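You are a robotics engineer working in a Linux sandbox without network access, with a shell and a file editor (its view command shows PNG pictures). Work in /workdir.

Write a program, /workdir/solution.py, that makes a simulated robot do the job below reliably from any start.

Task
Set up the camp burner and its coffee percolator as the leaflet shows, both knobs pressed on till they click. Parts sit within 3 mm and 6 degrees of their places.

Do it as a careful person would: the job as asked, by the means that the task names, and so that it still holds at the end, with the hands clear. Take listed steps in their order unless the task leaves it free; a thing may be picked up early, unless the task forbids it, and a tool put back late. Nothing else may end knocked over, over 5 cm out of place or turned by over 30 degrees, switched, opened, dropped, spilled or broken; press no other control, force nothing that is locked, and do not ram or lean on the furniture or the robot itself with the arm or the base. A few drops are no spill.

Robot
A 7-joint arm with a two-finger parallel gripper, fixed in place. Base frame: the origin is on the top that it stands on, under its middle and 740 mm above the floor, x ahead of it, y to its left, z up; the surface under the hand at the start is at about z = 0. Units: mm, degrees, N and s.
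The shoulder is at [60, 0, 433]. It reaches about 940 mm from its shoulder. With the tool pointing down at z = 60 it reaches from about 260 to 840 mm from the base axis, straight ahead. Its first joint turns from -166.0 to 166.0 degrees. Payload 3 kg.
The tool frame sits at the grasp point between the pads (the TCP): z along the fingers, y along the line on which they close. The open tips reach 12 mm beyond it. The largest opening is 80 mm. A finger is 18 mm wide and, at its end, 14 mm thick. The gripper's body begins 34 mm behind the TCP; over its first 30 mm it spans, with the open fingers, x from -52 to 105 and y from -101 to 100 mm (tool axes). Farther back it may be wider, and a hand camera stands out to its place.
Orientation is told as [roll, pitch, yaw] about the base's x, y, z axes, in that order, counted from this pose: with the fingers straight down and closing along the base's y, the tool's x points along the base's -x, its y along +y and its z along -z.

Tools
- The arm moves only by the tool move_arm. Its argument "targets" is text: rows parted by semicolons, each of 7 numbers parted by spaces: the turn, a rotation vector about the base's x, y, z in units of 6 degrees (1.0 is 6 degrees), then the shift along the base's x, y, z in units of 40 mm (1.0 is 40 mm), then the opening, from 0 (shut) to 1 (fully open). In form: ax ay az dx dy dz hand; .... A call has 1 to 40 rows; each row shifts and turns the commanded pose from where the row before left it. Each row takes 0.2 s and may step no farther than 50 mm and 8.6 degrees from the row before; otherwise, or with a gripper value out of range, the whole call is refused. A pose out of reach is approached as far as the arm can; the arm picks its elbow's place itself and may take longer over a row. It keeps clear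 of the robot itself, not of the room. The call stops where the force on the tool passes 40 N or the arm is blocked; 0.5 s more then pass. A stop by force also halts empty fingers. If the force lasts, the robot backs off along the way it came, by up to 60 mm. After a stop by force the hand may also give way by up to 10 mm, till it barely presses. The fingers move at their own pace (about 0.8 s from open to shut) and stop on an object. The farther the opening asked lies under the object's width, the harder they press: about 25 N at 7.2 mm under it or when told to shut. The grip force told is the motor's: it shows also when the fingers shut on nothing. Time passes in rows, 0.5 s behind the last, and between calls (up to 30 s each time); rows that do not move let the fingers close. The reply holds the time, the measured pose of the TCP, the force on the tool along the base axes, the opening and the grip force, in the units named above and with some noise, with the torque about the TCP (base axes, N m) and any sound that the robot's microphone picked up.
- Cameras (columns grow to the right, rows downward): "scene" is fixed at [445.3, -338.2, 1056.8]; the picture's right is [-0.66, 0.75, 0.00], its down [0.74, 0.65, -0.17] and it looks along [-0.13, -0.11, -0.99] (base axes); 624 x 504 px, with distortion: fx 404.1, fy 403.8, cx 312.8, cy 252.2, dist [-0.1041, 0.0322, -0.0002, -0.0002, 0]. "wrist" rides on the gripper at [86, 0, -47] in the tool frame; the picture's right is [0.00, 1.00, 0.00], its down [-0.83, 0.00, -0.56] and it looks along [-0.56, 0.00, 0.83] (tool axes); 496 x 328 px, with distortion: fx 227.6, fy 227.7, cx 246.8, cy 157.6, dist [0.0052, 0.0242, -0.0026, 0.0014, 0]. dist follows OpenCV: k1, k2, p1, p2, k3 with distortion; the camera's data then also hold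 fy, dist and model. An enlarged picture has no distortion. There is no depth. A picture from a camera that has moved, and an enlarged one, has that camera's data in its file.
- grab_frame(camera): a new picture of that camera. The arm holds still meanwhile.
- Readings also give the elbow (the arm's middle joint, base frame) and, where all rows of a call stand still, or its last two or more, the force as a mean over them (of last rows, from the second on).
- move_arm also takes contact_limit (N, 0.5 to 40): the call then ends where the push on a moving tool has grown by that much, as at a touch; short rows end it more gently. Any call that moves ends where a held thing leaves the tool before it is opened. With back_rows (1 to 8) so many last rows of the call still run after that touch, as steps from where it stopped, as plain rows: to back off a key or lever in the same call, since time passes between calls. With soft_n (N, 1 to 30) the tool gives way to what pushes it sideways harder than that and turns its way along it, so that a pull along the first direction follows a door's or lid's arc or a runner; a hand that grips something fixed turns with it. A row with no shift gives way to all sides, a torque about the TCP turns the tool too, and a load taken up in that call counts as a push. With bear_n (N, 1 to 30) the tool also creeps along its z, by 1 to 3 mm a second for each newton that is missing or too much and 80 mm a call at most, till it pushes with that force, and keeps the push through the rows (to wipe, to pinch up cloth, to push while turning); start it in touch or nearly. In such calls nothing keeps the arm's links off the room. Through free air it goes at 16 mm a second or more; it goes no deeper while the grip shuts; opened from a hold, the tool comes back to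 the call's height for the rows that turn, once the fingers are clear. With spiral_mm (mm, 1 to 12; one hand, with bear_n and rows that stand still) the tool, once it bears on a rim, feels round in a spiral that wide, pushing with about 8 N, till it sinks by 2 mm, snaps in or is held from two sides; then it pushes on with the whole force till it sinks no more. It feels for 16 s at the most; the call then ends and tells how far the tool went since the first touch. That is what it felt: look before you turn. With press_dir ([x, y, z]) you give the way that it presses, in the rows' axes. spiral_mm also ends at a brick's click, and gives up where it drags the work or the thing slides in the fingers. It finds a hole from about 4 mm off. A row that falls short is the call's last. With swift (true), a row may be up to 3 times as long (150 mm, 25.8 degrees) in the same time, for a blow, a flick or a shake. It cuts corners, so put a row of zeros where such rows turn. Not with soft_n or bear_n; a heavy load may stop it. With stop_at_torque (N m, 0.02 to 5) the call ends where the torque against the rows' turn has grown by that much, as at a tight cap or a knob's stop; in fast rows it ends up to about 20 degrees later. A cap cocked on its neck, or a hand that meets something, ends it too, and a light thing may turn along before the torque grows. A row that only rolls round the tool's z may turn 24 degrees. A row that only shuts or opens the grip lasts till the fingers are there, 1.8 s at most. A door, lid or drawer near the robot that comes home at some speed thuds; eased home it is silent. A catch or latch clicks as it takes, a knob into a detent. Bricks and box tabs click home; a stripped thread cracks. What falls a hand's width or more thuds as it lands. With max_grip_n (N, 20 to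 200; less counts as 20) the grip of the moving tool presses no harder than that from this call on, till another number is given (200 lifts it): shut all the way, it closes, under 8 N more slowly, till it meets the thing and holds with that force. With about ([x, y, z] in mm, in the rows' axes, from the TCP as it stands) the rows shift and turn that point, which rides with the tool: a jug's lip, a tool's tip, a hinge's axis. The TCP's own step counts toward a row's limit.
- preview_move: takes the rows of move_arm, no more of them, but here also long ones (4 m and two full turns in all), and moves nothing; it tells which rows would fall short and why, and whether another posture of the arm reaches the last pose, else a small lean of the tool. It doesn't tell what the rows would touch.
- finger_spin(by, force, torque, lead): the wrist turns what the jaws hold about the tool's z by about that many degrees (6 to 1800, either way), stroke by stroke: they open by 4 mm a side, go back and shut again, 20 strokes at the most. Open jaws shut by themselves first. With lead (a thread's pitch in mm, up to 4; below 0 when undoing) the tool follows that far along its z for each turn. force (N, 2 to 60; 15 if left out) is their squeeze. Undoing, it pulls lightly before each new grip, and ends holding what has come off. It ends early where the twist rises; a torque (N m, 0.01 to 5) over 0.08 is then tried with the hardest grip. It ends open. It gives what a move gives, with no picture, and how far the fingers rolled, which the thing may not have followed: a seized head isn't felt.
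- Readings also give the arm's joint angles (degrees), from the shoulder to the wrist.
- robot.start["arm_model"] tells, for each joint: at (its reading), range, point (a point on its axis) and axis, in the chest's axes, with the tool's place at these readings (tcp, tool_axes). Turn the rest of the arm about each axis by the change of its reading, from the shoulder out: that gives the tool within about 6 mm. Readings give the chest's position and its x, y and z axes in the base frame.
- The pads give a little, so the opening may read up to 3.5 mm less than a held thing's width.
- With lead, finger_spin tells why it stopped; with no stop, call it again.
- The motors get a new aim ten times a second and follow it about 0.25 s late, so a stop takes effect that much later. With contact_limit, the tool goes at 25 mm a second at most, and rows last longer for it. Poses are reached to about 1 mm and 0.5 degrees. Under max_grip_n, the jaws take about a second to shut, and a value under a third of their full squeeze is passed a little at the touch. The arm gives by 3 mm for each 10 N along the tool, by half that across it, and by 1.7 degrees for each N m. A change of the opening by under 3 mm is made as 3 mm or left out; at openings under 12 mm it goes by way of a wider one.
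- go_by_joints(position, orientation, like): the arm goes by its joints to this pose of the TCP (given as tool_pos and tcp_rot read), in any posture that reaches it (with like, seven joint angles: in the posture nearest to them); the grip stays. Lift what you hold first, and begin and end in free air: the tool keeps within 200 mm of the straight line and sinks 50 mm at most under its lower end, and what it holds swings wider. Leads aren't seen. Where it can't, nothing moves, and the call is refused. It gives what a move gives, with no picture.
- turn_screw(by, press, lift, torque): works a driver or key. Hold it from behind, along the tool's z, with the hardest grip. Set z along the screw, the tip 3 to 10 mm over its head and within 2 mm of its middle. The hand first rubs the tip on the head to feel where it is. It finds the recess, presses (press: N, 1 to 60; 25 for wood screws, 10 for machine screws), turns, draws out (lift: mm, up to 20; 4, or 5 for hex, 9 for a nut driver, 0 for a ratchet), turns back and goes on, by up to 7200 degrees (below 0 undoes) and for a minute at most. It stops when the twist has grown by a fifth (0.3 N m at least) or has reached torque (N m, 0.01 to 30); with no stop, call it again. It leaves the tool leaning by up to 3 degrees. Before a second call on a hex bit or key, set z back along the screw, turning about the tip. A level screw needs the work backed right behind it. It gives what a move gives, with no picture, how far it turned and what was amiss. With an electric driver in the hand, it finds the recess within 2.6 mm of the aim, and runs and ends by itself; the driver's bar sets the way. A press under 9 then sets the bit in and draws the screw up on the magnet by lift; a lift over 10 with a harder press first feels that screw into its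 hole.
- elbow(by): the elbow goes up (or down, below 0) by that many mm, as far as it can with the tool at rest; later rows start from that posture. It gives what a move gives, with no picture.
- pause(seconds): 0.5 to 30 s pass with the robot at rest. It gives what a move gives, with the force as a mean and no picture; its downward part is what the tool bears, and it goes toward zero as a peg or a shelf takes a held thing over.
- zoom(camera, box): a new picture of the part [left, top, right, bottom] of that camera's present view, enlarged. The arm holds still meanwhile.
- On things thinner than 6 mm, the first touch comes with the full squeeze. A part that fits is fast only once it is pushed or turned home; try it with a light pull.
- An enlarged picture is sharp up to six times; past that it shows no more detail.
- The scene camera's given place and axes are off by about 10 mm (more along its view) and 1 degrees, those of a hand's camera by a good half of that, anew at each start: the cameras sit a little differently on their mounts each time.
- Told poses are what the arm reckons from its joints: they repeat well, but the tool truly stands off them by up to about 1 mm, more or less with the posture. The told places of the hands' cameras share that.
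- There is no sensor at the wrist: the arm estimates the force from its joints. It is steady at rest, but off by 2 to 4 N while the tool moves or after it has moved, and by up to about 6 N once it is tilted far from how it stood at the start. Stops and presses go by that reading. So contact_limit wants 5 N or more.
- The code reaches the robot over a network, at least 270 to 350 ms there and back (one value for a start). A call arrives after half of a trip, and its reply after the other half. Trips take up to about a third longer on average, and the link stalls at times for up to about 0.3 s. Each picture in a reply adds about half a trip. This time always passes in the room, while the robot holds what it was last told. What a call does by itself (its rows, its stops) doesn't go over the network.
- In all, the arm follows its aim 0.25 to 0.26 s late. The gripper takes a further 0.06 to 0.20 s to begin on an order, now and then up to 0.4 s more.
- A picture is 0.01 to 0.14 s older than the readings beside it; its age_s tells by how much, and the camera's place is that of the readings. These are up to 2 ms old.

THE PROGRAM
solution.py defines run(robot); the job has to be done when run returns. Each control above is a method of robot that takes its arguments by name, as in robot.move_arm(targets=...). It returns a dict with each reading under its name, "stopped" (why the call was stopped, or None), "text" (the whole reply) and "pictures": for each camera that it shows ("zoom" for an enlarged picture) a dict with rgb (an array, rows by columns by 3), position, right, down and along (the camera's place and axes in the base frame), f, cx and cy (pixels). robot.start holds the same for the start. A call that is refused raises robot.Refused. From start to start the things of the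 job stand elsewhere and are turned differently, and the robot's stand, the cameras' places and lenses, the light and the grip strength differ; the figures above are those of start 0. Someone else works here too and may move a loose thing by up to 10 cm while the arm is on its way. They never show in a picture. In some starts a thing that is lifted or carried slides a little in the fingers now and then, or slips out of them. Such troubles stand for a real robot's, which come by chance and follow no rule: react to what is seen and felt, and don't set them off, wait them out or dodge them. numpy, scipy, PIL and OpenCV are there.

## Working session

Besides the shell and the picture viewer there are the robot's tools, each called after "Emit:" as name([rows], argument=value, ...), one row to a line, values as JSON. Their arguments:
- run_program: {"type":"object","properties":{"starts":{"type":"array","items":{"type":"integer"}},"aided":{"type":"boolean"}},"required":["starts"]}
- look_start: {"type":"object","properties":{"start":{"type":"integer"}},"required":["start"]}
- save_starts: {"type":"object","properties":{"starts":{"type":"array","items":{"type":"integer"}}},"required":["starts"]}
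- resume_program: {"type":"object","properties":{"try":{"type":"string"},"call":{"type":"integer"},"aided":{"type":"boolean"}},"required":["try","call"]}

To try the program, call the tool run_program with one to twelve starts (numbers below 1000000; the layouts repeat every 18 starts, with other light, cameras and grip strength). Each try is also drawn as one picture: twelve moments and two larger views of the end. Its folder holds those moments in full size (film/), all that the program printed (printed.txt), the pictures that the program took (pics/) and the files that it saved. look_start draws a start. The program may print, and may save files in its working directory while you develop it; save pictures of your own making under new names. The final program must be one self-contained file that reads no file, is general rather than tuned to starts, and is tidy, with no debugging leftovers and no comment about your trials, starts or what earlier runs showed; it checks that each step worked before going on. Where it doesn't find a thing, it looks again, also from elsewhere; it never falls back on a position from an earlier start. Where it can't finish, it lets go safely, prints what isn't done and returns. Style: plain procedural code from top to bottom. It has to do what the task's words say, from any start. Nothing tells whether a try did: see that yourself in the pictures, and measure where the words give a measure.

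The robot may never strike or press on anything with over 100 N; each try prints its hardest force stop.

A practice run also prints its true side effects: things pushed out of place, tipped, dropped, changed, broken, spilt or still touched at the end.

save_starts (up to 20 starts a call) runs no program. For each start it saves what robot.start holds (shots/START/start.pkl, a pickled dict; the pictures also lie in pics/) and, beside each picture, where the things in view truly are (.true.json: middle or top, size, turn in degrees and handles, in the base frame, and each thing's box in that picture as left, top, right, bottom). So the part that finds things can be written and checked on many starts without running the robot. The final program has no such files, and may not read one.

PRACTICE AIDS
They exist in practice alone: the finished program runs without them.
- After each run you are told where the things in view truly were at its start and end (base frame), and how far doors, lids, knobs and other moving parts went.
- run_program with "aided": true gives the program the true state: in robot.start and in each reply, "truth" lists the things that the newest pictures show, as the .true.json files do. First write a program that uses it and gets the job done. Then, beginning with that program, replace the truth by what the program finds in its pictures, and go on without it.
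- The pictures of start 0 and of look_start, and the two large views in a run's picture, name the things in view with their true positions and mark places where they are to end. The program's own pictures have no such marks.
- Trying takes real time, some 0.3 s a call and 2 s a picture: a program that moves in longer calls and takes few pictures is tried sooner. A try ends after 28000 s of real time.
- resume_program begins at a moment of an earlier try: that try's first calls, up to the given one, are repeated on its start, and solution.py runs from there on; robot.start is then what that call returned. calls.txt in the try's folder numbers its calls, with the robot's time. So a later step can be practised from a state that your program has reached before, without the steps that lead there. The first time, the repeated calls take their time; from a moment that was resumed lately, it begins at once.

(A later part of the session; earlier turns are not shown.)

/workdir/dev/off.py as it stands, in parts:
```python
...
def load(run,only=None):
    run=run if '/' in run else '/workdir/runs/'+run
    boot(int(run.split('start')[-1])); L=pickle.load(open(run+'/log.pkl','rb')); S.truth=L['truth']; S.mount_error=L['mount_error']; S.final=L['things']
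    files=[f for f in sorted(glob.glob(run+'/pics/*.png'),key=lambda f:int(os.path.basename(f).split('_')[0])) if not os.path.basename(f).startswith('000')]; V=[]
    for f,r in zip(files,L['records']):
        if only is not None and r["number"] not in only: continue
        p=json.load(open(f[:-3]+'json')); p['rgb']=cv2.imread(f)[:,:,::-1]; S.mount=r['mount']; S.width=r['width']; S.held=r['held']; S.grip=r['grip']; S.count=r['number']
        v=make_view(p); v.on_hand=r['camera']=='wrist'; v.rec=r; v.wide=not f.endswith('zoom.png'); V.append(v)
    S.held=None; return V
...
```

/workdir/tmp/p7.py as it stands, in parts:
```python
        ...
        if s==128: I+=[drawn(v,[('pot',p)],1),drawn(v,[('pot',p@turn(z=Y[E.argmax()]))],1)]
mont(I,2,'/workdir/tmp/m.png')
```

Emit:
run_program(starts=[161,162,163,164,165,166,167,168,169,170,171,172])

```text
start 161: the program ran to its end; ended at 884 s after 394 calls; force stops 0; side effects: none; picture: runs/068_start161/film.png
truly, at the start (base frame, mm): camp burner middle [158.0, -499.0, 24.0], turned -57.0 degrees; burner head middle [-61.0, -377.0, 23.0], turned -45.0 degrees; burner cap middle [-29.0, -308.0, 16.0], turned 177.0 degrees; pot support middle [-14.0, -439.0, 35.0], turned -45.0 degrees; pot support middle [22.0, -403.0, 35.0], turned -45.0 degrees; pot support middle [57.0, -368.0, 35.0], turned -45.0 degrees; coffee pot middle [359.0, -570.0, 68.0], turned -15.0 degrees; pump stem middle [128.0, -334.0, 68.0], turned 134.0 degrees; coffee basket middle [410.0, -713.0, 27.0], turned -45.0 degrees; spreader plate middle [329.0, -788.0, 14.0], turned 72.0 degrees; pot lid middle [200.0, -681.0, 19.0], turned -52.0 degrees; gas knob middle [-72.0, -446.0, 12.0], turned 79.0 degrees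; lid knob middle [90.0, -227.0, 21.0], turned -140.0 degrees; yellow cloth middle [-185.0, -203.0, 19.0], its own corners [[-194.0, -200.0, 1.0], [-119.0, -259.0, 6.0], [-112.0, -245.0, 23.0], [-290.0, -203.0, 1.0]], 29% lying open; burner board middle [16.0, -327.0, 12.0], turned -45.0 degrees
truly, at the end (base frame, mm): camp burner middle [158.0, -499.0, 24.0], turned -57.0 degrees; pot support middle [135.0, -470.0, 61.0], turned 153.0 degrees; pot support middle [210.0, -466.0, 61.0], turned 33.0 degrees; coffee pot middle [179.0, -498.0, 138.0], turned -57.0 degrees; pot lid middle [172.0, -489.0, 203.0], turned -94.0 degrees; gas knob middle [98.0, -538.0, 34.0], turned 67.0 degrees; lid knob middle [172.0, -489.0, 215.0], turned 179.0 degrees; burner board middle [17.0, -327.0, 12.0], turned -45.0 degrees; percolator leaflet middle [491.0, -330.0, 133.0], turned -47.0 degrees; coffee pot board middle [341.0, -652.0, 4.0], turned -45.0 degrees
The basket didn't come up in the fingers; looking for it again.

start 162: the program ran to its end; ended at 752 s after 372 calls; force stops 1, the hardest at 40 N; side effects: none; picture: runs/068_start162/film.png
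truly, at the start (base frame, mm): camp burner middle [177.0, -487.0, 24.0], turned 84.0 degrees; burner head middle [93.0, -807.0, 21.0], turned 120.0 degrees; burner cap middle [216.0, -722.0, 16.0], turned 163.0 degrees; pot support middle [268.0, -651.0, 35.0], turned 90.0 degrees; pot support middle [218.0, -651.0, 35.0], turned 90.0 degrees; pot support middle [168.0, -651.0, 35.0], turned 90.0 degrees; coffee pot middle [100.0, -293.0, 68.0], turned 120.0 degrees; pump stem middle [35.0, -670.0, 68.0], turned 177.0 degrees; coffee basket middle [165.0, -156.0, 27.0], turned 90.0 degrees; spreader plate middle [298.0, -130.0, 14.0], turned 91.0 degrees; pot lid middle [245.0, -308.0, 19.0], turned 90.0 degrees; gas knob middle [115.0, -623.0, 16.0], turned -137.0 degrees; lid knob middle [23.0, -785.0, 18.0], turned -96.0 degrees; percolator leaflet middle [-132.0, -503.0, 133.0], turned 88.0 degrees; coffee pot board middle [170.0, -248.0, 4.0], turned 90.0 degrees; burner board middle [168.0, -709.0, 12.0], turned 90.0 degrees
truly, at the end (base frame, mm): camp burner middle [177.0, -487.0, 24.0], turned 84.0 degrees; burner head middle [159.0, -484.0, 48.0], turned 9.0 degrees; pot support middle [185.0, -449.0, 61.0], turned 54.0 degrees; pot support middle [177.0, -525.0, 61.0], turned -65.0 degrees; pot support middle [116.0, -481.0, 61.0], turned 174.0 degrees; coffee pot middle [160.0, -473.0, 138.0], turned 84.0 degrees; pot lid middle [158.0, -484.0, 203.0], turned 159.0 degrees; gas knob middle [249.0, -494.0, 34.0], turned 22.0 degrees; lid knob middle [158.0, -484.0, 215.0], turned -116.0 degrees; percolator leaflet middle [-132.0, -503.0, 133.0], turned 88.0 degrees; burner board middle [168.0, -709.0, 12.0], turned 90.0 degrees; coffee pot board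 middle [170.0, -248.0, 4.0], turned 90.0 degrees

start 163: the program ran to its end; ended at 970 s after 444 calls; force stops 0; side effects: none; picture: runs/068_start163/film.png
truly, at the start (base frame, mm): camp burner middle [506.0, 157.0, 24.0], turned 41.0 degrees; burner head middle [484.0, -18.0, 13.0], turned -148.0 degrees; burner cap middle [177.0, 63.0, 16.0], turned 60.0 degrees; pot support middle [437.0, 3.0, 35.0], turned 45.0 degrees; pot support middle [401.0, 38.0, 35.0], turned 45.0 degrees; pot support middle [366.0, 74.0, 35.0], turned 45.0 degrees; coffee pot middle [461.0, 356.0, 66.0], turned 46.0 degrees; pump stem middle [320.0, 162.0, 68.0], turned 155.0 degrees; coffee basket middle [716.0, 416.0, 27.0], turned 38.0 degrees; spreader plate middle [798.0, 362.0, 14.0], turned 114.0 degrees; pot lid middle [664.0, 234.0, 19.0], turned 111.0 degrees; gas knob middle [231.0, 27.0, 16.0], turned -174.0 degrees; lid knob middle [291.0, -49.0, 21.0], turned 22.0 degrees; burner board middle [325.0, 33.0, 12.0], turned 45.0 degrees; yellow cloth middle [203.0, -185.0, 19.0], its own corners [[200.0, -194.0, 1.0], [259.0, -120.0, 6.0], [245.0, -112.0, 23.0], [203.0, -290.0, 1.0]], 29% lying open
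truly, at the end (base frame, mm): camp burner middle [506.0, 157.0, 24.0], turned 42.0 degrees; pot support middle [537.0, 180.0, 61.0], turned 12.0 degrees; pot support middle [481.0, 129.0, 61.0], turned -109.0 degrees; pot support middle [466.0, 203.0, 61.0], turned 132.0 degrees; coffee pot middle [504.0, 178.0, 138.0], turned 42.0 degrees; pot lid middle [496.0, 171.0, 203.0], turned 167.0 degrees; gas knob middle [554.0, 103.0, 34.0], turned 169.0 degrees; lid knob middle [496.0, 171.0, 215.0], turned 108.0 degrees; burner board middle [325.0, 33.0, 12.0], turned 45.0 degrees; percolator leaflet middle [236.0, 415.0, 133.0], turned 35.0 degrees; coffee pot board middle [646.0, 356.0, 4.0], turned 38.0 degrees

start 164: the program ran to its end; ended at 864 s after 425 calls; force stops 0; side effects: none; picture: runs/068_start164/film.png
truly, at the start (base frame, mm): camp burner middle [459.0, -204.0, 24.0], turned 4.0 degrees; burner head middle [200.0, -123.0, 21.0], turned 91.0 degrees; burner cap middle [209.0, -366.0, 13.0], turned -39.0 degrees; pot support middle [280.0, -321.0, 35.0], turned 0.0 degrees; pot support middle [280.0, -271.0, 35.0], turned 0.0 degrees; pot support middle [280.0, -221.0, 35.0], turned 0.0 degrees; coffee pot middle [650.0, -164.0, 68.0], turned 33.0 degrees; pump stem middle [287.0, -136.0, 68.0], turned 0.0 degrees; coffee basket middle [790.0, -223.0, 27.0], turned 3.0 degrees; spreader plate middle [800.0, -310.0, 14.0], turned -175.0 degrees; pot lid middle [620.0, -345.0, 19.0], turned -40.0 degrees; gas knob middle [146.0, -147.0, 16.0], turned -107.0 degrees; lid knob middle [277.0, -73.0, 18.0], turned 22.0 degrees; burner board middle [222.0, -222.0, 12.0], turned 0.0 degrees; coffee pot board middle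 [699.0, -232.0, 4.0], turned 3.0 degrees
truly, at the end (base frame, mm): camp burner middle [459.0, -204.0, 24.0], turned 4.0 degrees; pot support middle [497.0, -204.0, 61.0], turned -25.0 degrees; pot support middle [422.0, -210.0, 61.0], turned -146.0 degrees; pot support middle [453.0, -142.0, 61.0], turned 94.0 degrees; coffee pot middle [469.0, -184.0, 138.0], turned 5.0 degrees; pot lid middle [458.0, -185.0, 203.0], turned -65.0 degrees; gas knob middle [465.0, -275.0, 34.0], turned -87.0 degrees; lid knob middle [458.0, -185.0, 215.0], turned 86.0 degrees; percolator leaflet middle [396.0, 88.0, 133.0], turned -1.0 degrees; burner board middle [222.0, -221.0, 12.0], turned 1.0 degrees; coffee pot board middle [699.0, -232.0, 4.0], turned 3.0 degrees

start 165: the program ran to its end; ended at 784 s after 362 calls; force stops 0; side effects: none; picture: runs/068_start165/film.png
truly, at the start (base frame, mm): camp burner middle [142.0, -489.0, 24.0], turned 95.0 degrees; burner head middle [269.0, -722.0, 23.0], turned 90.0 degrees; burner cap middle [139.0, -809.0, 16.0], turned 72.0 degrees; pot support middle [278.0, -645.0, 35.0], turned 90.0 degrees; pot support middle [228.0, -645.0, 35.0], turned 90.0 degrees; pot support middle [178.0, -645.0, 35.0], turned 90.0 degrees; coffee pot middle [116.0, -297.0, 68.0], turned 118.0 degrees; pump stem middle [93.0, -638.0, 68.0], turned 90.0 degrees; coffee basket middle [187.0, -163.0, 27.0], turned 88.0 degrees; spreader plate middle [283.0, -199.0, 14.0], turned 88.0 degrees; pot lid middle [292.0, -329.0, 19.0], turned 124.0 degrees; gas knob middle [228.0, -806.0, 16.0], turned 59.0 degrees; lid knob middle [73.0, -701.0, 21.0], turned 134.0 degrees; coffee pot board middle [188.0, -255.0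, 4.0], turned 88.0 degrees
truly, at the end (base frame, mm): camp burner middle [143.0, -489.0, 24.0], turned 95.0 degrees; pot support middle [143.0, -452.0, 61.0], turned 65.0 degrees; pot support middle [149.0, -526.0, 61.0], turned -55.0 degrees; pot support middle [82.0, -496.0, 61.0], turned -175.0 degrees; coffee pot middle [124.0, -480.0, 138.0], turned 95.0 degrees; pot lid middle [125.0, -491.0, 203.0], turned -127.0 degrees; gas knob middle [214.0, -483.0, 34.0], turned -26.0 degrees; lid knob middle [125.0, -491.0, 215.0], turned 109.0 degrees; percolator leaflet middle [-139.0, -576.0, 133.0], turned 80.0 degrees; burner board middle [178.0, -703.0, 12.0], turned 90.0 degrees; coffee pot board middle [188.0, -255.0, 4.0], turned 88.0 degrees

start 166: the program ran to its end; ended at 890 s after 396 calls; force stops 0; side effects: none; picture: runs/068_start166/film.png
truly, at the start (base frame, mm): camp burner middle [455.0, -215.0, 24.0], turned 131.0 degrees; burner head middle [681.0, -468.0, 21.0], turned 89.0 degrees; burner cap middle [725.0, -388.0, 16.0], turned 148.0 degrees; pot support middle [671.0, -277.0, 35.0], turned 130.0 degrees; pot support middle [633.0, -309.0, 35.0], turned 130.0 degrees; pot support middle [595.0, -341.0, 35.0], turned 130.0 degrees; coffee pot middle [278.0, -137.0, 68.0], turned 165.0 degrees; pump stem middle [462.0, -426.0, 64.0], turned 49.0 degrees; coffee basket middle [227.0, 6.0, 27.0], turned 135.0 degrees; spreader plate middle [260.0, 138.0, 10.0], turned -155.0 degrees; pot lid middle [391.0, -45.0, 19.0], turned 135.0 degrees; gas knob middle [737.0, -307.0, 16.0], turned 30.0 degrees; lid knob middle [582.0, -515.0, 21.0], turned -9.0 degrees; percolator leaflet middle [184.0, -394.0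, 133.0], turned 122.0 degrees
truly, at the end (base frame, mm): camp burner middle [455.0, -215.0, 24.0], turned 131.0 degrees; pot support middle [482.0, -240.0, 61.0], turned -19.0 degrees; pot support middle [409.0, -255.0, 61.0], turned -139.0 degrees; coffee pot middle [434.0, -217.0, 138.0], turned 131.0 degrees; pot lid middle [441.0, -225.0, 203.0], turned 26.0 degrees; gas knob middle [509.0, -167.0, 34.0], turned 43.0 degrees; lid knob middle [441.0, -225.0, 215.0], turned -178.0 degrees; burner board middle [632.0, -385.0, 12.0], turned 130.0 degrees; percolator leaflet middle [184.0, -394.0, 133.0], turned 122.0 degrees; coffee pot board middle [296.0, -55.0, 4.0], turned 135.0 degrees
The burner head didn't come up in the fingers; looking for it again.

start 167: the program ran to its end; ended at 888 s after 425 calls; force stops 0; side effects: none; picture: runs/068_start167/film.png
truly, at the start (base frame, mm): camp burner middle [214.0, -485.0, 24.0], turned 84.0 degrees; burner head middle [353.0, -752.0, 21.0], turned 133.0 degrees; burner cap middle [76.0, -818.0, 13.0], turned 15.0 degrees; pot support middle [320.0, -650.0, 35.0], turned 90.0 degrees; pot support middle [270.0, -650.0, 35.0], turned 90.0 degrees; pot support middle [220.0, -650.0, 35.0], turned 90.0 degrees; coffee pot middle [136.0, -338.0, 68.0], turned -179.0 degrees; pump stem middle [200.0, -737.0, 68.0], turned 58.0 degrees; coffee basket middle [281.0, -84.0, 23.0], turned -65.0 degrees; spreader plate middle [370.0, -195.0, 11.0], turned 7.0 degrees; pot lid middle [338.0, -316.0, 19.0], turned 173.0 degrees; gas knob middle [282.0, -600.0, 16.0], turned 98.0 degrees; lid knob middle [164.0, -661.0, 21.0], turned 32.0 degrees; percolator leaflet middle [-96.0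, -596.0, 133.0], turned 99.0 degrees; burner board middle [220.0, -707.0, 12.0], turned 90.0 degrees; coffee pot board middle [220.0, -248.0, 4.0], turned 90.0 degrees
truly, at the end (base frame, mm): camp burner middle [214.0, -485.0, 24.0], turned 84.0 degrees; pot support middle [221.0, -448.0, 61.0], turned 54.0 degrees; pot support middle [213.0, -524.0, 61.0], turned -66.0 degrees; pot support middle [152.0, -479.0, 61.0], turned 174.0 degrees; coffee pot middle [197.0, -473.0, 138.0], turned 85.0 degrees; pot lid middle [196.0, -483.0, 203.0], turned -118.0 degrees; gas knob middle [285.0, -493.0, 34.0], turned 2.0 degrees; lid knob middle [196.0, -483.0, 215.0], turned 41.0 degrees; percolator leaflet middle [-96.0, -596.0, 133.0], turned 99.0 degrees; burner board middle [220.0, -707.0, 12.0], turned 90.0 degrees; coffee pot board middle [220.0, -248.0, 4.0], turned 90.0 degrees

start 168: the program ran to its end; ended at 920 s after 410 calls; force stops 0; side effects: none; picture: runs/068_start168/film.png
truly, at the start (base frame, mm): camp burner middle [454.0, -203.0, 24.0], turned 0.0 degrees; burner head middle [223.0, -310.0, 23.0], turned 0.0 degrees; burner cap middle [156.0, -205.0, 16.0], turned -4.0 degrees; pot support middle [300.0, -320.0, 35.0], turned 0.0 degrees; pot support middle [300.0, -270.0, 35.0], turned 0.0 degrees; pot support middle [300.0, -220.0, 35.0], turned 0.0 degrees; coffee pot middle [666.0, -134.0, 68.0], turned 28.0 degrees; pump stem middle [220.0, -59.0, 64.0], turned -84.0 degrees; coffee basket middle [801.0, -204.0, 27.0], turned -2.0 degrees; spreader plate middle [824.0, -335.0, 14.0], turned -78.0 degrees; pot lid middle [602.0, -303.0, 19.0], turned -88.0 degrees; gas knob middle [369.0, -352.0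, 12.0], turned 105.0 degrees; lid knob middle [342.0, -169.0, 21.0], turned -106.0 degrees; percolator leaflet middle [381.0, 90.0, 133.0], turned 5.0 degrees
truly, at the end (base frame, mm): camp burner middle [453.0, -203.0, 24.0], turned 0.0 degrees; pot support middle [416.0, -208.0, 61.0], turned -150.0 degrees; pot support middle [452.0, -142.0, 61.0], turned 90.0 degrees; coffee pot middle [464.0, -186.0, 138.0], turned 0.0 degrees; pot lid middle [453.0, -186.0, 203.0], turned 139.0 degrees; gas knob middle [453.0, -275.0, 34.0], turned 2.0 degrees; lid knob middle [453.0, -186.0, 215.0], turned -178.0 degrees; percolator leaflet middle [381.0, 90.0, 133.0], turned 5.0 degrees; burner board middle [243.0, -220.0, 12.0], turned 0.0 degrees; coffee pot board middle [709.0, -206.0, 4.0], turned -2.0 degrees

start 169: the program ran to its end; ended at 782 s after 362 calls; force stops 0; side effects: none; picture: runs/068_start169/film.png
truly, at the start (base frame, mm): camp burner middle [483.0, -184.0, 24.0], turned 133.0 degrees; burner head middle [701.0, -440.0, 21.0], turned 61.0 degrees; burner cap middle [671.0, -169.0, 13.0], turned 121.0 degrees; pot support middle [688.0, -243.0, 35.0], turned 135.0 degrees; pot support middle [652.0, -278.0, 35.0], turned 135.0 degrees; pot support middle [616.0, -313.0, 35.0], turned 135.0 degrees; coffee pot middle [313.0, -102.0, 68.0], turned 165.0 degrees; pump stem middle [550.0, -314.0, 68.0], turned 136.0 degrees; coffee basket middle [262.0, 42.0, 27.0], turned 135.0 degrees; spreader plate middle [344.0, 165.0, 13.0], turned 57.0 degrees; pot lid middle [426.0, -9.0, 19.0], turned 135.0 degrees; gas knob middle [618.0, -437.0, 16.0], turned -37.0 degrees; lid knob middle [834.0, -325.0, 18.0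], turned -112.0 degrees; coffee pot board middle [331.0, -20.0, 4.0], turned 135.0 degrees
truly, at the end (base frame, mm): camp burner middle [483.0, -184.0, 24.0], turned 133.0 degrees; pot support middle [460.0, -154.0, 61.0], turned 103.0 degrees; pot support middle [511.0, -208.0, 61.0], turned -17.0 degrees; pot support middle [439.0, -226.0, 61.0], turned -137.0 degrees; coffee pot middle [461.0, -188.0, 138.0], turned 133.0 degrees; pot lid middle [468.0, -196.0, 203.0], turned 29.0 degrees; gas knob middle [535.0, -134.0, 34.0], turned 36.0 degrees; lid knob middle [468.0, -196.0, 215.0], turned 51.0 degrees; percolator leaflet middle [293.0, -439.0, 133.0], turned 153.0 degrees; burner board middle [657.0, -354.0, 12.0], turned 135.0 degrees; coffee pot board middle [331.0, -20.0, 4.0], turned 135.0 degrees

start 170: the program ran to its end; ended at 783 s after 367 calls; force stops 1, the hardest at 40 N; side effects: none; picture: runs/068_start170/film.png
truly, at the start (base frame, mm): camp burner middle [145.0, -485.0, 24.0], turned 90.0 degrees; burner head middle [290.0, -583.0, 13.0], turned -171.0 degrees; burner cap middle [24.0, -798.0, 13.0], turned -47.0 degrees; pot support middle [275.0, -651.0, 35.0], turned 87.0 degrees; pot support middle [225.0, -649.0, 35.0], turned 87.0 degrees; pot support middle [175.0, -646.0, 35.0], turned 87.0 degrees; coffee pot middle [86.0, -325.0, 68.0], turned 156.0 degrees; pump stem middle [162.0, -707.0, 68.0], turned -160.0 degrees; coffee basket middle [177.0, -156.0, 27.0], turned 89.0 degrees; spreader plate middle [299.0, -139.0, 14.0], turned -3.0 degrees; pot lid middle [287.0, -315.0, 19.0], turned 117.0 degrees; gas knob middle [100.0, -806.0, 16.0], turned 17.0 degrees; lid knob middle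 [188.0, -807.0, 21.0], turned 25.0 degrees; coffee pot board middle [181.0, -248.0, 4.0], turned 89.0 degrees
truly, at the end (base frame, mm): camp burner middle [145.0, -485.0, 24.0], turned 90.0 degrees; pot support middle [149.0, -447.0, 61.0], turned 60.0 degrees; pot support middle [148.0, -523.0, 61.0], turned -60.0 degrees; pot support middle [84.0, -486.0, 61.0], turned -180.0 degrees; coffee pot middle [126.0, -474.0, 138.0], turned 90.0 degrees; pot lid middle [126.0, -486.0, 203.0], turned 72.0 degrees; gas knob middle [217.0, -485.0, 34.0], turned -54.0 degrees; lid knob middle [126.0, -486.0, 215.0], turned -156.0 degrees; percolator leaflet middle [-149.0, -585.0, 133.0], turned 89.0 degrees; burner board middle [172.0, -703.0, 12.0], turned 87.0 degrees; coffee pot board middle [181.0, -248.0, 4.0], turned 89.0 degrees

start 171: the program ran to its end; ended at 767 s after 368 calls; force stops 0; side effects: none; picture: runs/068_start171/film.png
truly, at the start (base frame, mm): camp burner middle [199.0, -480.0, 24.0], turned 88.0 degrees; burner head middle [123.0, -719.0, 21.0], turned 3.0 degrees; burner cap middle [75.0, -800.0, 13.0], turned -27.0 degrees; pot support middle [320.0, -650.0, 35.0], turned 90.0 degrees; pot support middle [270.0, -650.0, 35.0], turned 90.0 degrees; pot support middle [220.0, -650.0, 35.0], turned 90.0 degrees; coffee pot middle [150.0, -293.0, 68.0], turned 120.0 degrees; pump stem middle [94.0, -633.0, 68.0], turned -150.0 degrees; coffee basket middle [215.0, -156.0, 27.0], turned 90.0 degrees; spreader plate middle [311.0, -143.0, 14.0], turned -101.0 degrees; pot lid middle [341.0, -315.0, 19.0], turned 141.0 degrees; gas knob middle [266.0, -799.0, 16.0], turned 69.0 degrees; lid knob middle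 [221.0, -595.0, 21.0], turned -24.0 degrees; percolator leaflet middle [-119.0, -488.0, 133.0], turned 87.0 degrees; coffee pot board middle [220.0, -248.0, 4.0], turned 90.0 degrees; burner board middle [220.0, -707.0, 12.0], turned 90.0 degrees
truly, at the end (base frame, mm): camp burner middle [199.0, -480.0, 24.0], turned 88.0 degrees; pot support middle [200.0, -517.0, 61.0], turned -62.0 degrees; pot support middle [137.0, -477.0, 61.0], turned 178.0 degrees; coffee pot middle [180.0, -468.0, 138.0], turned 88.0 degrees; pot lid middle [180.0, -479.0, 203.0], turned 34.0 degrees; gas knob middle [270.0, -482.0, 34.0], turned -38.0 degrees; lid knob middle [180.0, -479.0, 215.0], turned -27.0 degrees; percolator leaflet middle [-119.0, -488.0, 133.0], turned 87.0 degrees; burner board middle [220.0, -707.0, 12.0], turned 90.0 degrees; coffee pot board middle [220.0, -248.0, 4.0], turned 90.0 degrees

start 172: the program ran to its end; ended at 842 s after 395 calls; force stops 0; side effects: none; picture: runs/068_start172/film.png
truly, at the start (base frame, mm): camp burner middle [189.0, -497.0, 24.0], turned 91.0 degrees; burner head middle [341.0, -737.0, 22.0], turned 147.0 degrees; burner cap middle [197.0, -732.0, 16.0], turned -72.0 degrees; pot support middle [320.0, -662.0, 35.0], turned 87.0 degrees; pot support middle [270.0, -659.0, 35.0], turned 87.0 degrees; pot support middle [220.0, -657.0, 35.0], turned 87.0 degrees; coffee pot middle [128.0, -293.0, 68.0], turned 112.0 degrees; pump stem middle [136.0, -645.0, 68.0], turned 87.0 degrees; coffee basket middle [212.0, -166.0, 27.0], turned 82.0 degrees; spreader plate middle [340.0, -165.0, 14.0], turned -7.0 degrees; pot lid middle [300.0, -334.0, 19.0], turned -152.0 degrees; gas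 knob middle [180.0, -808.0, 16.0], turned -146.0 degrees; lid knob middle [117.0, -761.0, 21.0], turned -141.0 degrees; coffee pot board middle [204.0, -258.0, 4.0], turned 82.0 degrees
truly, at the end (base frame, mm): camp burner middle [189.0, -497.0, 24.0], turned 91.0 degrees; pot support middle [192.0, -460.0, 61.0], turned 61.0 degrees; pot support middle [193.0, -535.0, 61.0], turned -60.0 degrees; pot support middle [128.0, -498.0, 61.0], turned -179.0 degrees; coffee pot middle [170.0, -486.0, 138.0], turned 91.0 degrees; pot lid middle [170.0, -496.0, 203.0], turned 100.0 degrees; gas knob middle [261.0, -496.0, 34.0], turned 139.0 degrees; lid knob middle [170.0, -496.0, 215.0], turned -5.0 degrees; burner board middle [218.0, -715.0, 12.0], turned 87.0 degrees; percolator leaflet middle [-124.0, -480.0, 133.0], turned 103.0 degrees; coffee pot board middle [204.0, -258.0, 4.0], turned 82.0 degrees
The burner cap didn't come up in the fingers; looking for it again.
```

```bash
cd /workdir && python3 - <<'E'
import numpy as np
D={161:(158,-499,-57,179,-498,-57,172,-489),162:(177,-487,84,160,-473,84,158,-484),163:(506,157,42,504,178,42,496,171),164:(459,-204,4,469,-184,5,458,-185),165:(143,-489,95,124,-480,95,125,-491),166:(455,-215,131,434,-217,131,441,-225),167:(214,-485,84,197,-473,85,196,-483),168:(453,-203,0,464,-186,0,453,-186),169:(483,-184,133,461,-188,133,468,-196),170:(145,-485,90,126,-474,90,126,-486),171:(199,-480,88,180,-468,88,180,-479),172:(189,-497,91,170,-486,91,170,-496)}
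for s,(x,y,a,px,py,pa,lx,ly) in D.items():
    r,q=np.radians([a,pa]); ax=np.array([x-18*np.sin(r),y+18*np.cos(r)]); p=np.array([px-10.6*np.cos(q),py-10.6*np.sin(q)])
    print(s,'pot %.1f mm %d deg, lid %.1f mm'%(np.linalg.norm(p-ax),pa-a,np.linalg.norm([lx,ly]-ax)),end=' | ')
E
echo; python3 - <<'E'
import cv2,glob,os,json,numpy as np
rows=[]
for s in range(161,173):
    fs=sorted(glob.glob(f'/workdir/runs/068_start{s}/pics/*.png'),key=lambda f:int(os.path.basename(f).split('_')[0]))
    best=None
    for f in fs[-32:-8]:
        if not f.endswith('zoom.png'): continue
        im=cv2.imread(f); h,w=im.shape[:2]; hsv=cv2.cvtColor(im,cv2.COLOR_BGR2HSV); c=hsv[h//3:2*h//3,w*2//5:w*3//5]
        pale=((c[...,1]<60)&(c[...,2]>80)).mean(); blue=((hsv[...,0]>100)&(hsv[...,0]<130)&(hsv[...,1]>90)).mean()
        if pale>0.5 and blue>0.08: best=im
    rows.append(cv2.putText(cv2.resize(best if best is not None else im*0,(300,200)),str(s),(4,18),0,0.6,(255,0,255),2))
cv2.imwrite('/workdir/tmp/m.png',np.vstack([np.hstack(rows[i:i+4]) for i in (0,4,8)]))
E
```

```text
161 pot 0.2 mm 0 deg, lid 1.1 mm | 162 pot 1.6 mm 0 deg, lid 1.6 mm | 163 pot 2.2 mm 0 deg, lid 2.1 mm | 164 pot 1.3 mm 1 deg, lid 1.1 mm | 165 pot 0.1 mm 0 deg, lid 0.4 mm | 166 pot 1.9 mm 0 deg, lid 1.9 mm | 167 pot 0.4 mm 1 deg, lid 0.2 mm | 168 pot 1.1 mm 0 deg, lid 1.0 mm | 169 pot 1.7 mm 0 deg, lid 1.9 mm | 170 pot 1.1 mm 0 deg, lid 1.4 mm | 171 pot 1.6 mm 0 deg, lid 1.1 mm | 172 pot 1.1 mm 0 deg, lid 1.7 mm | 
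```

View /workdir/tmp/m.png

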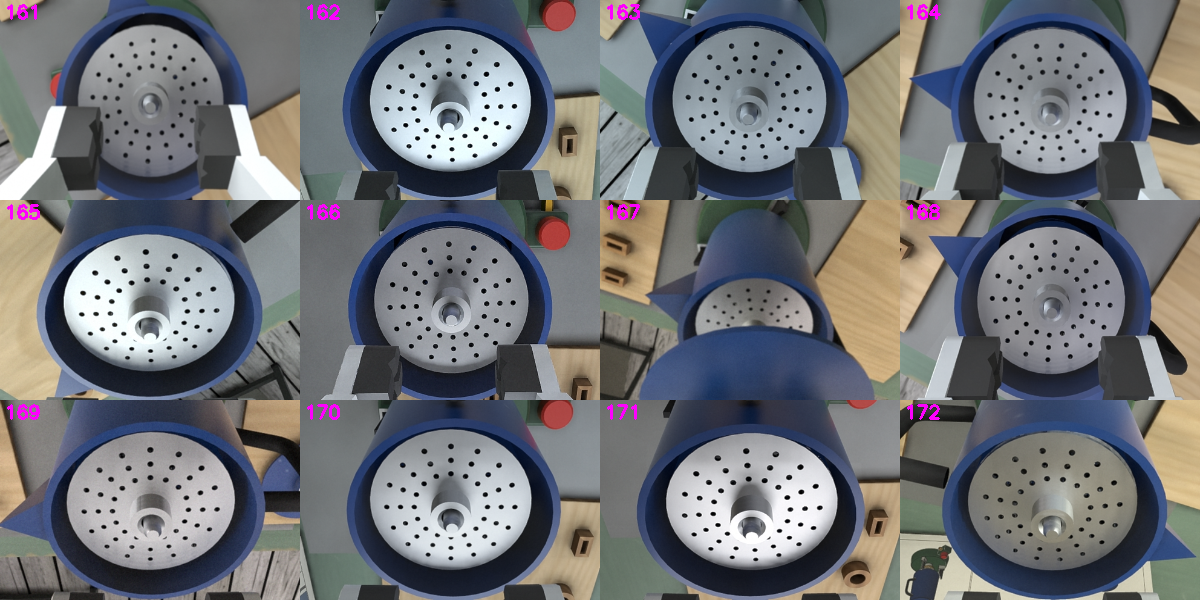

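View /workdir/runs/068_start166/film.png

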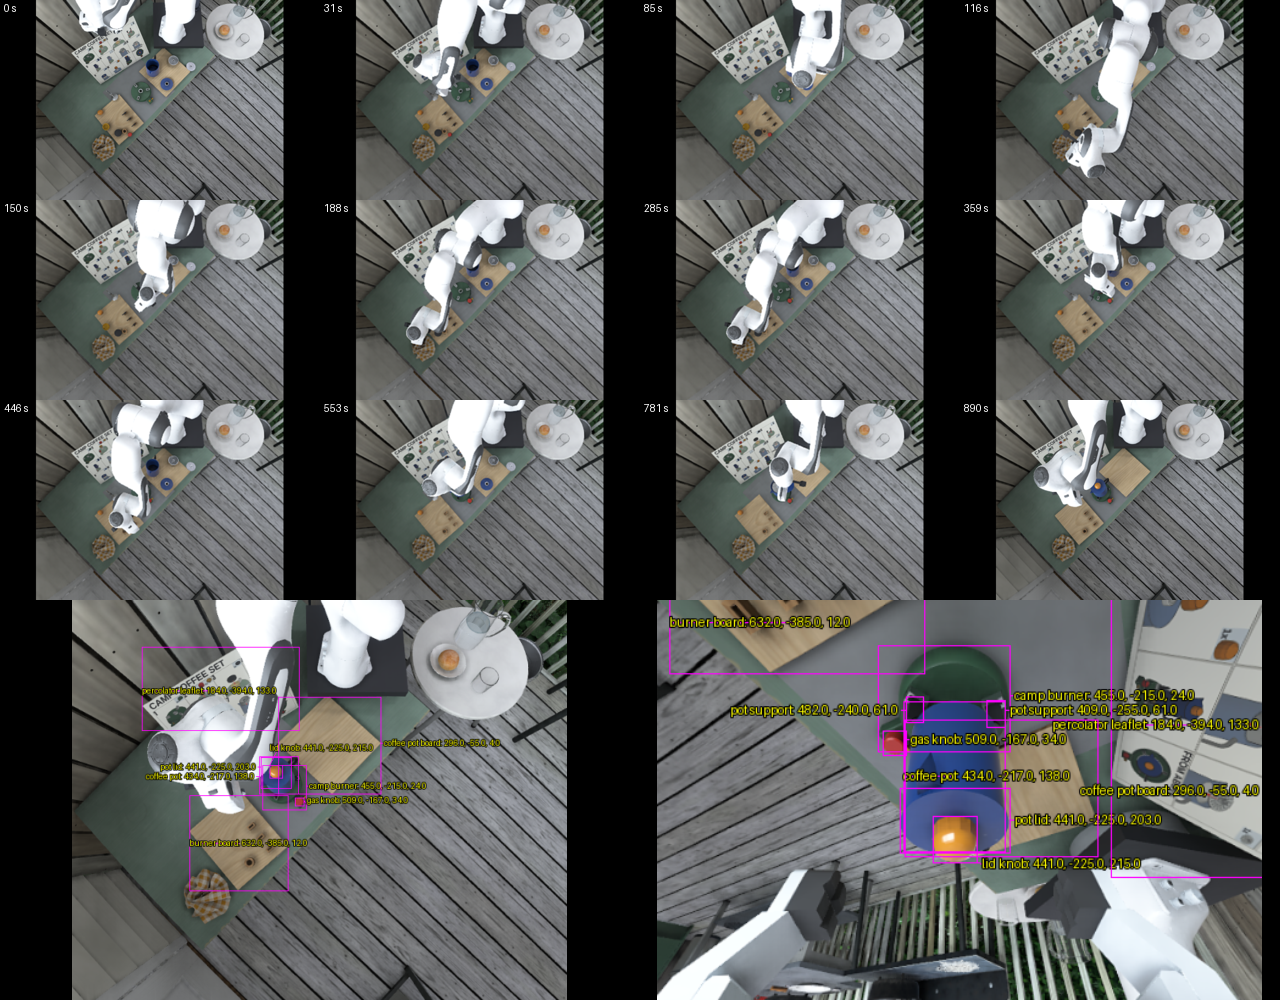

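```bash
cd /workdir && md5sum solution.py
```

```text
15cbd44219ef143cf63a413c3fdd1315  solution.py
```

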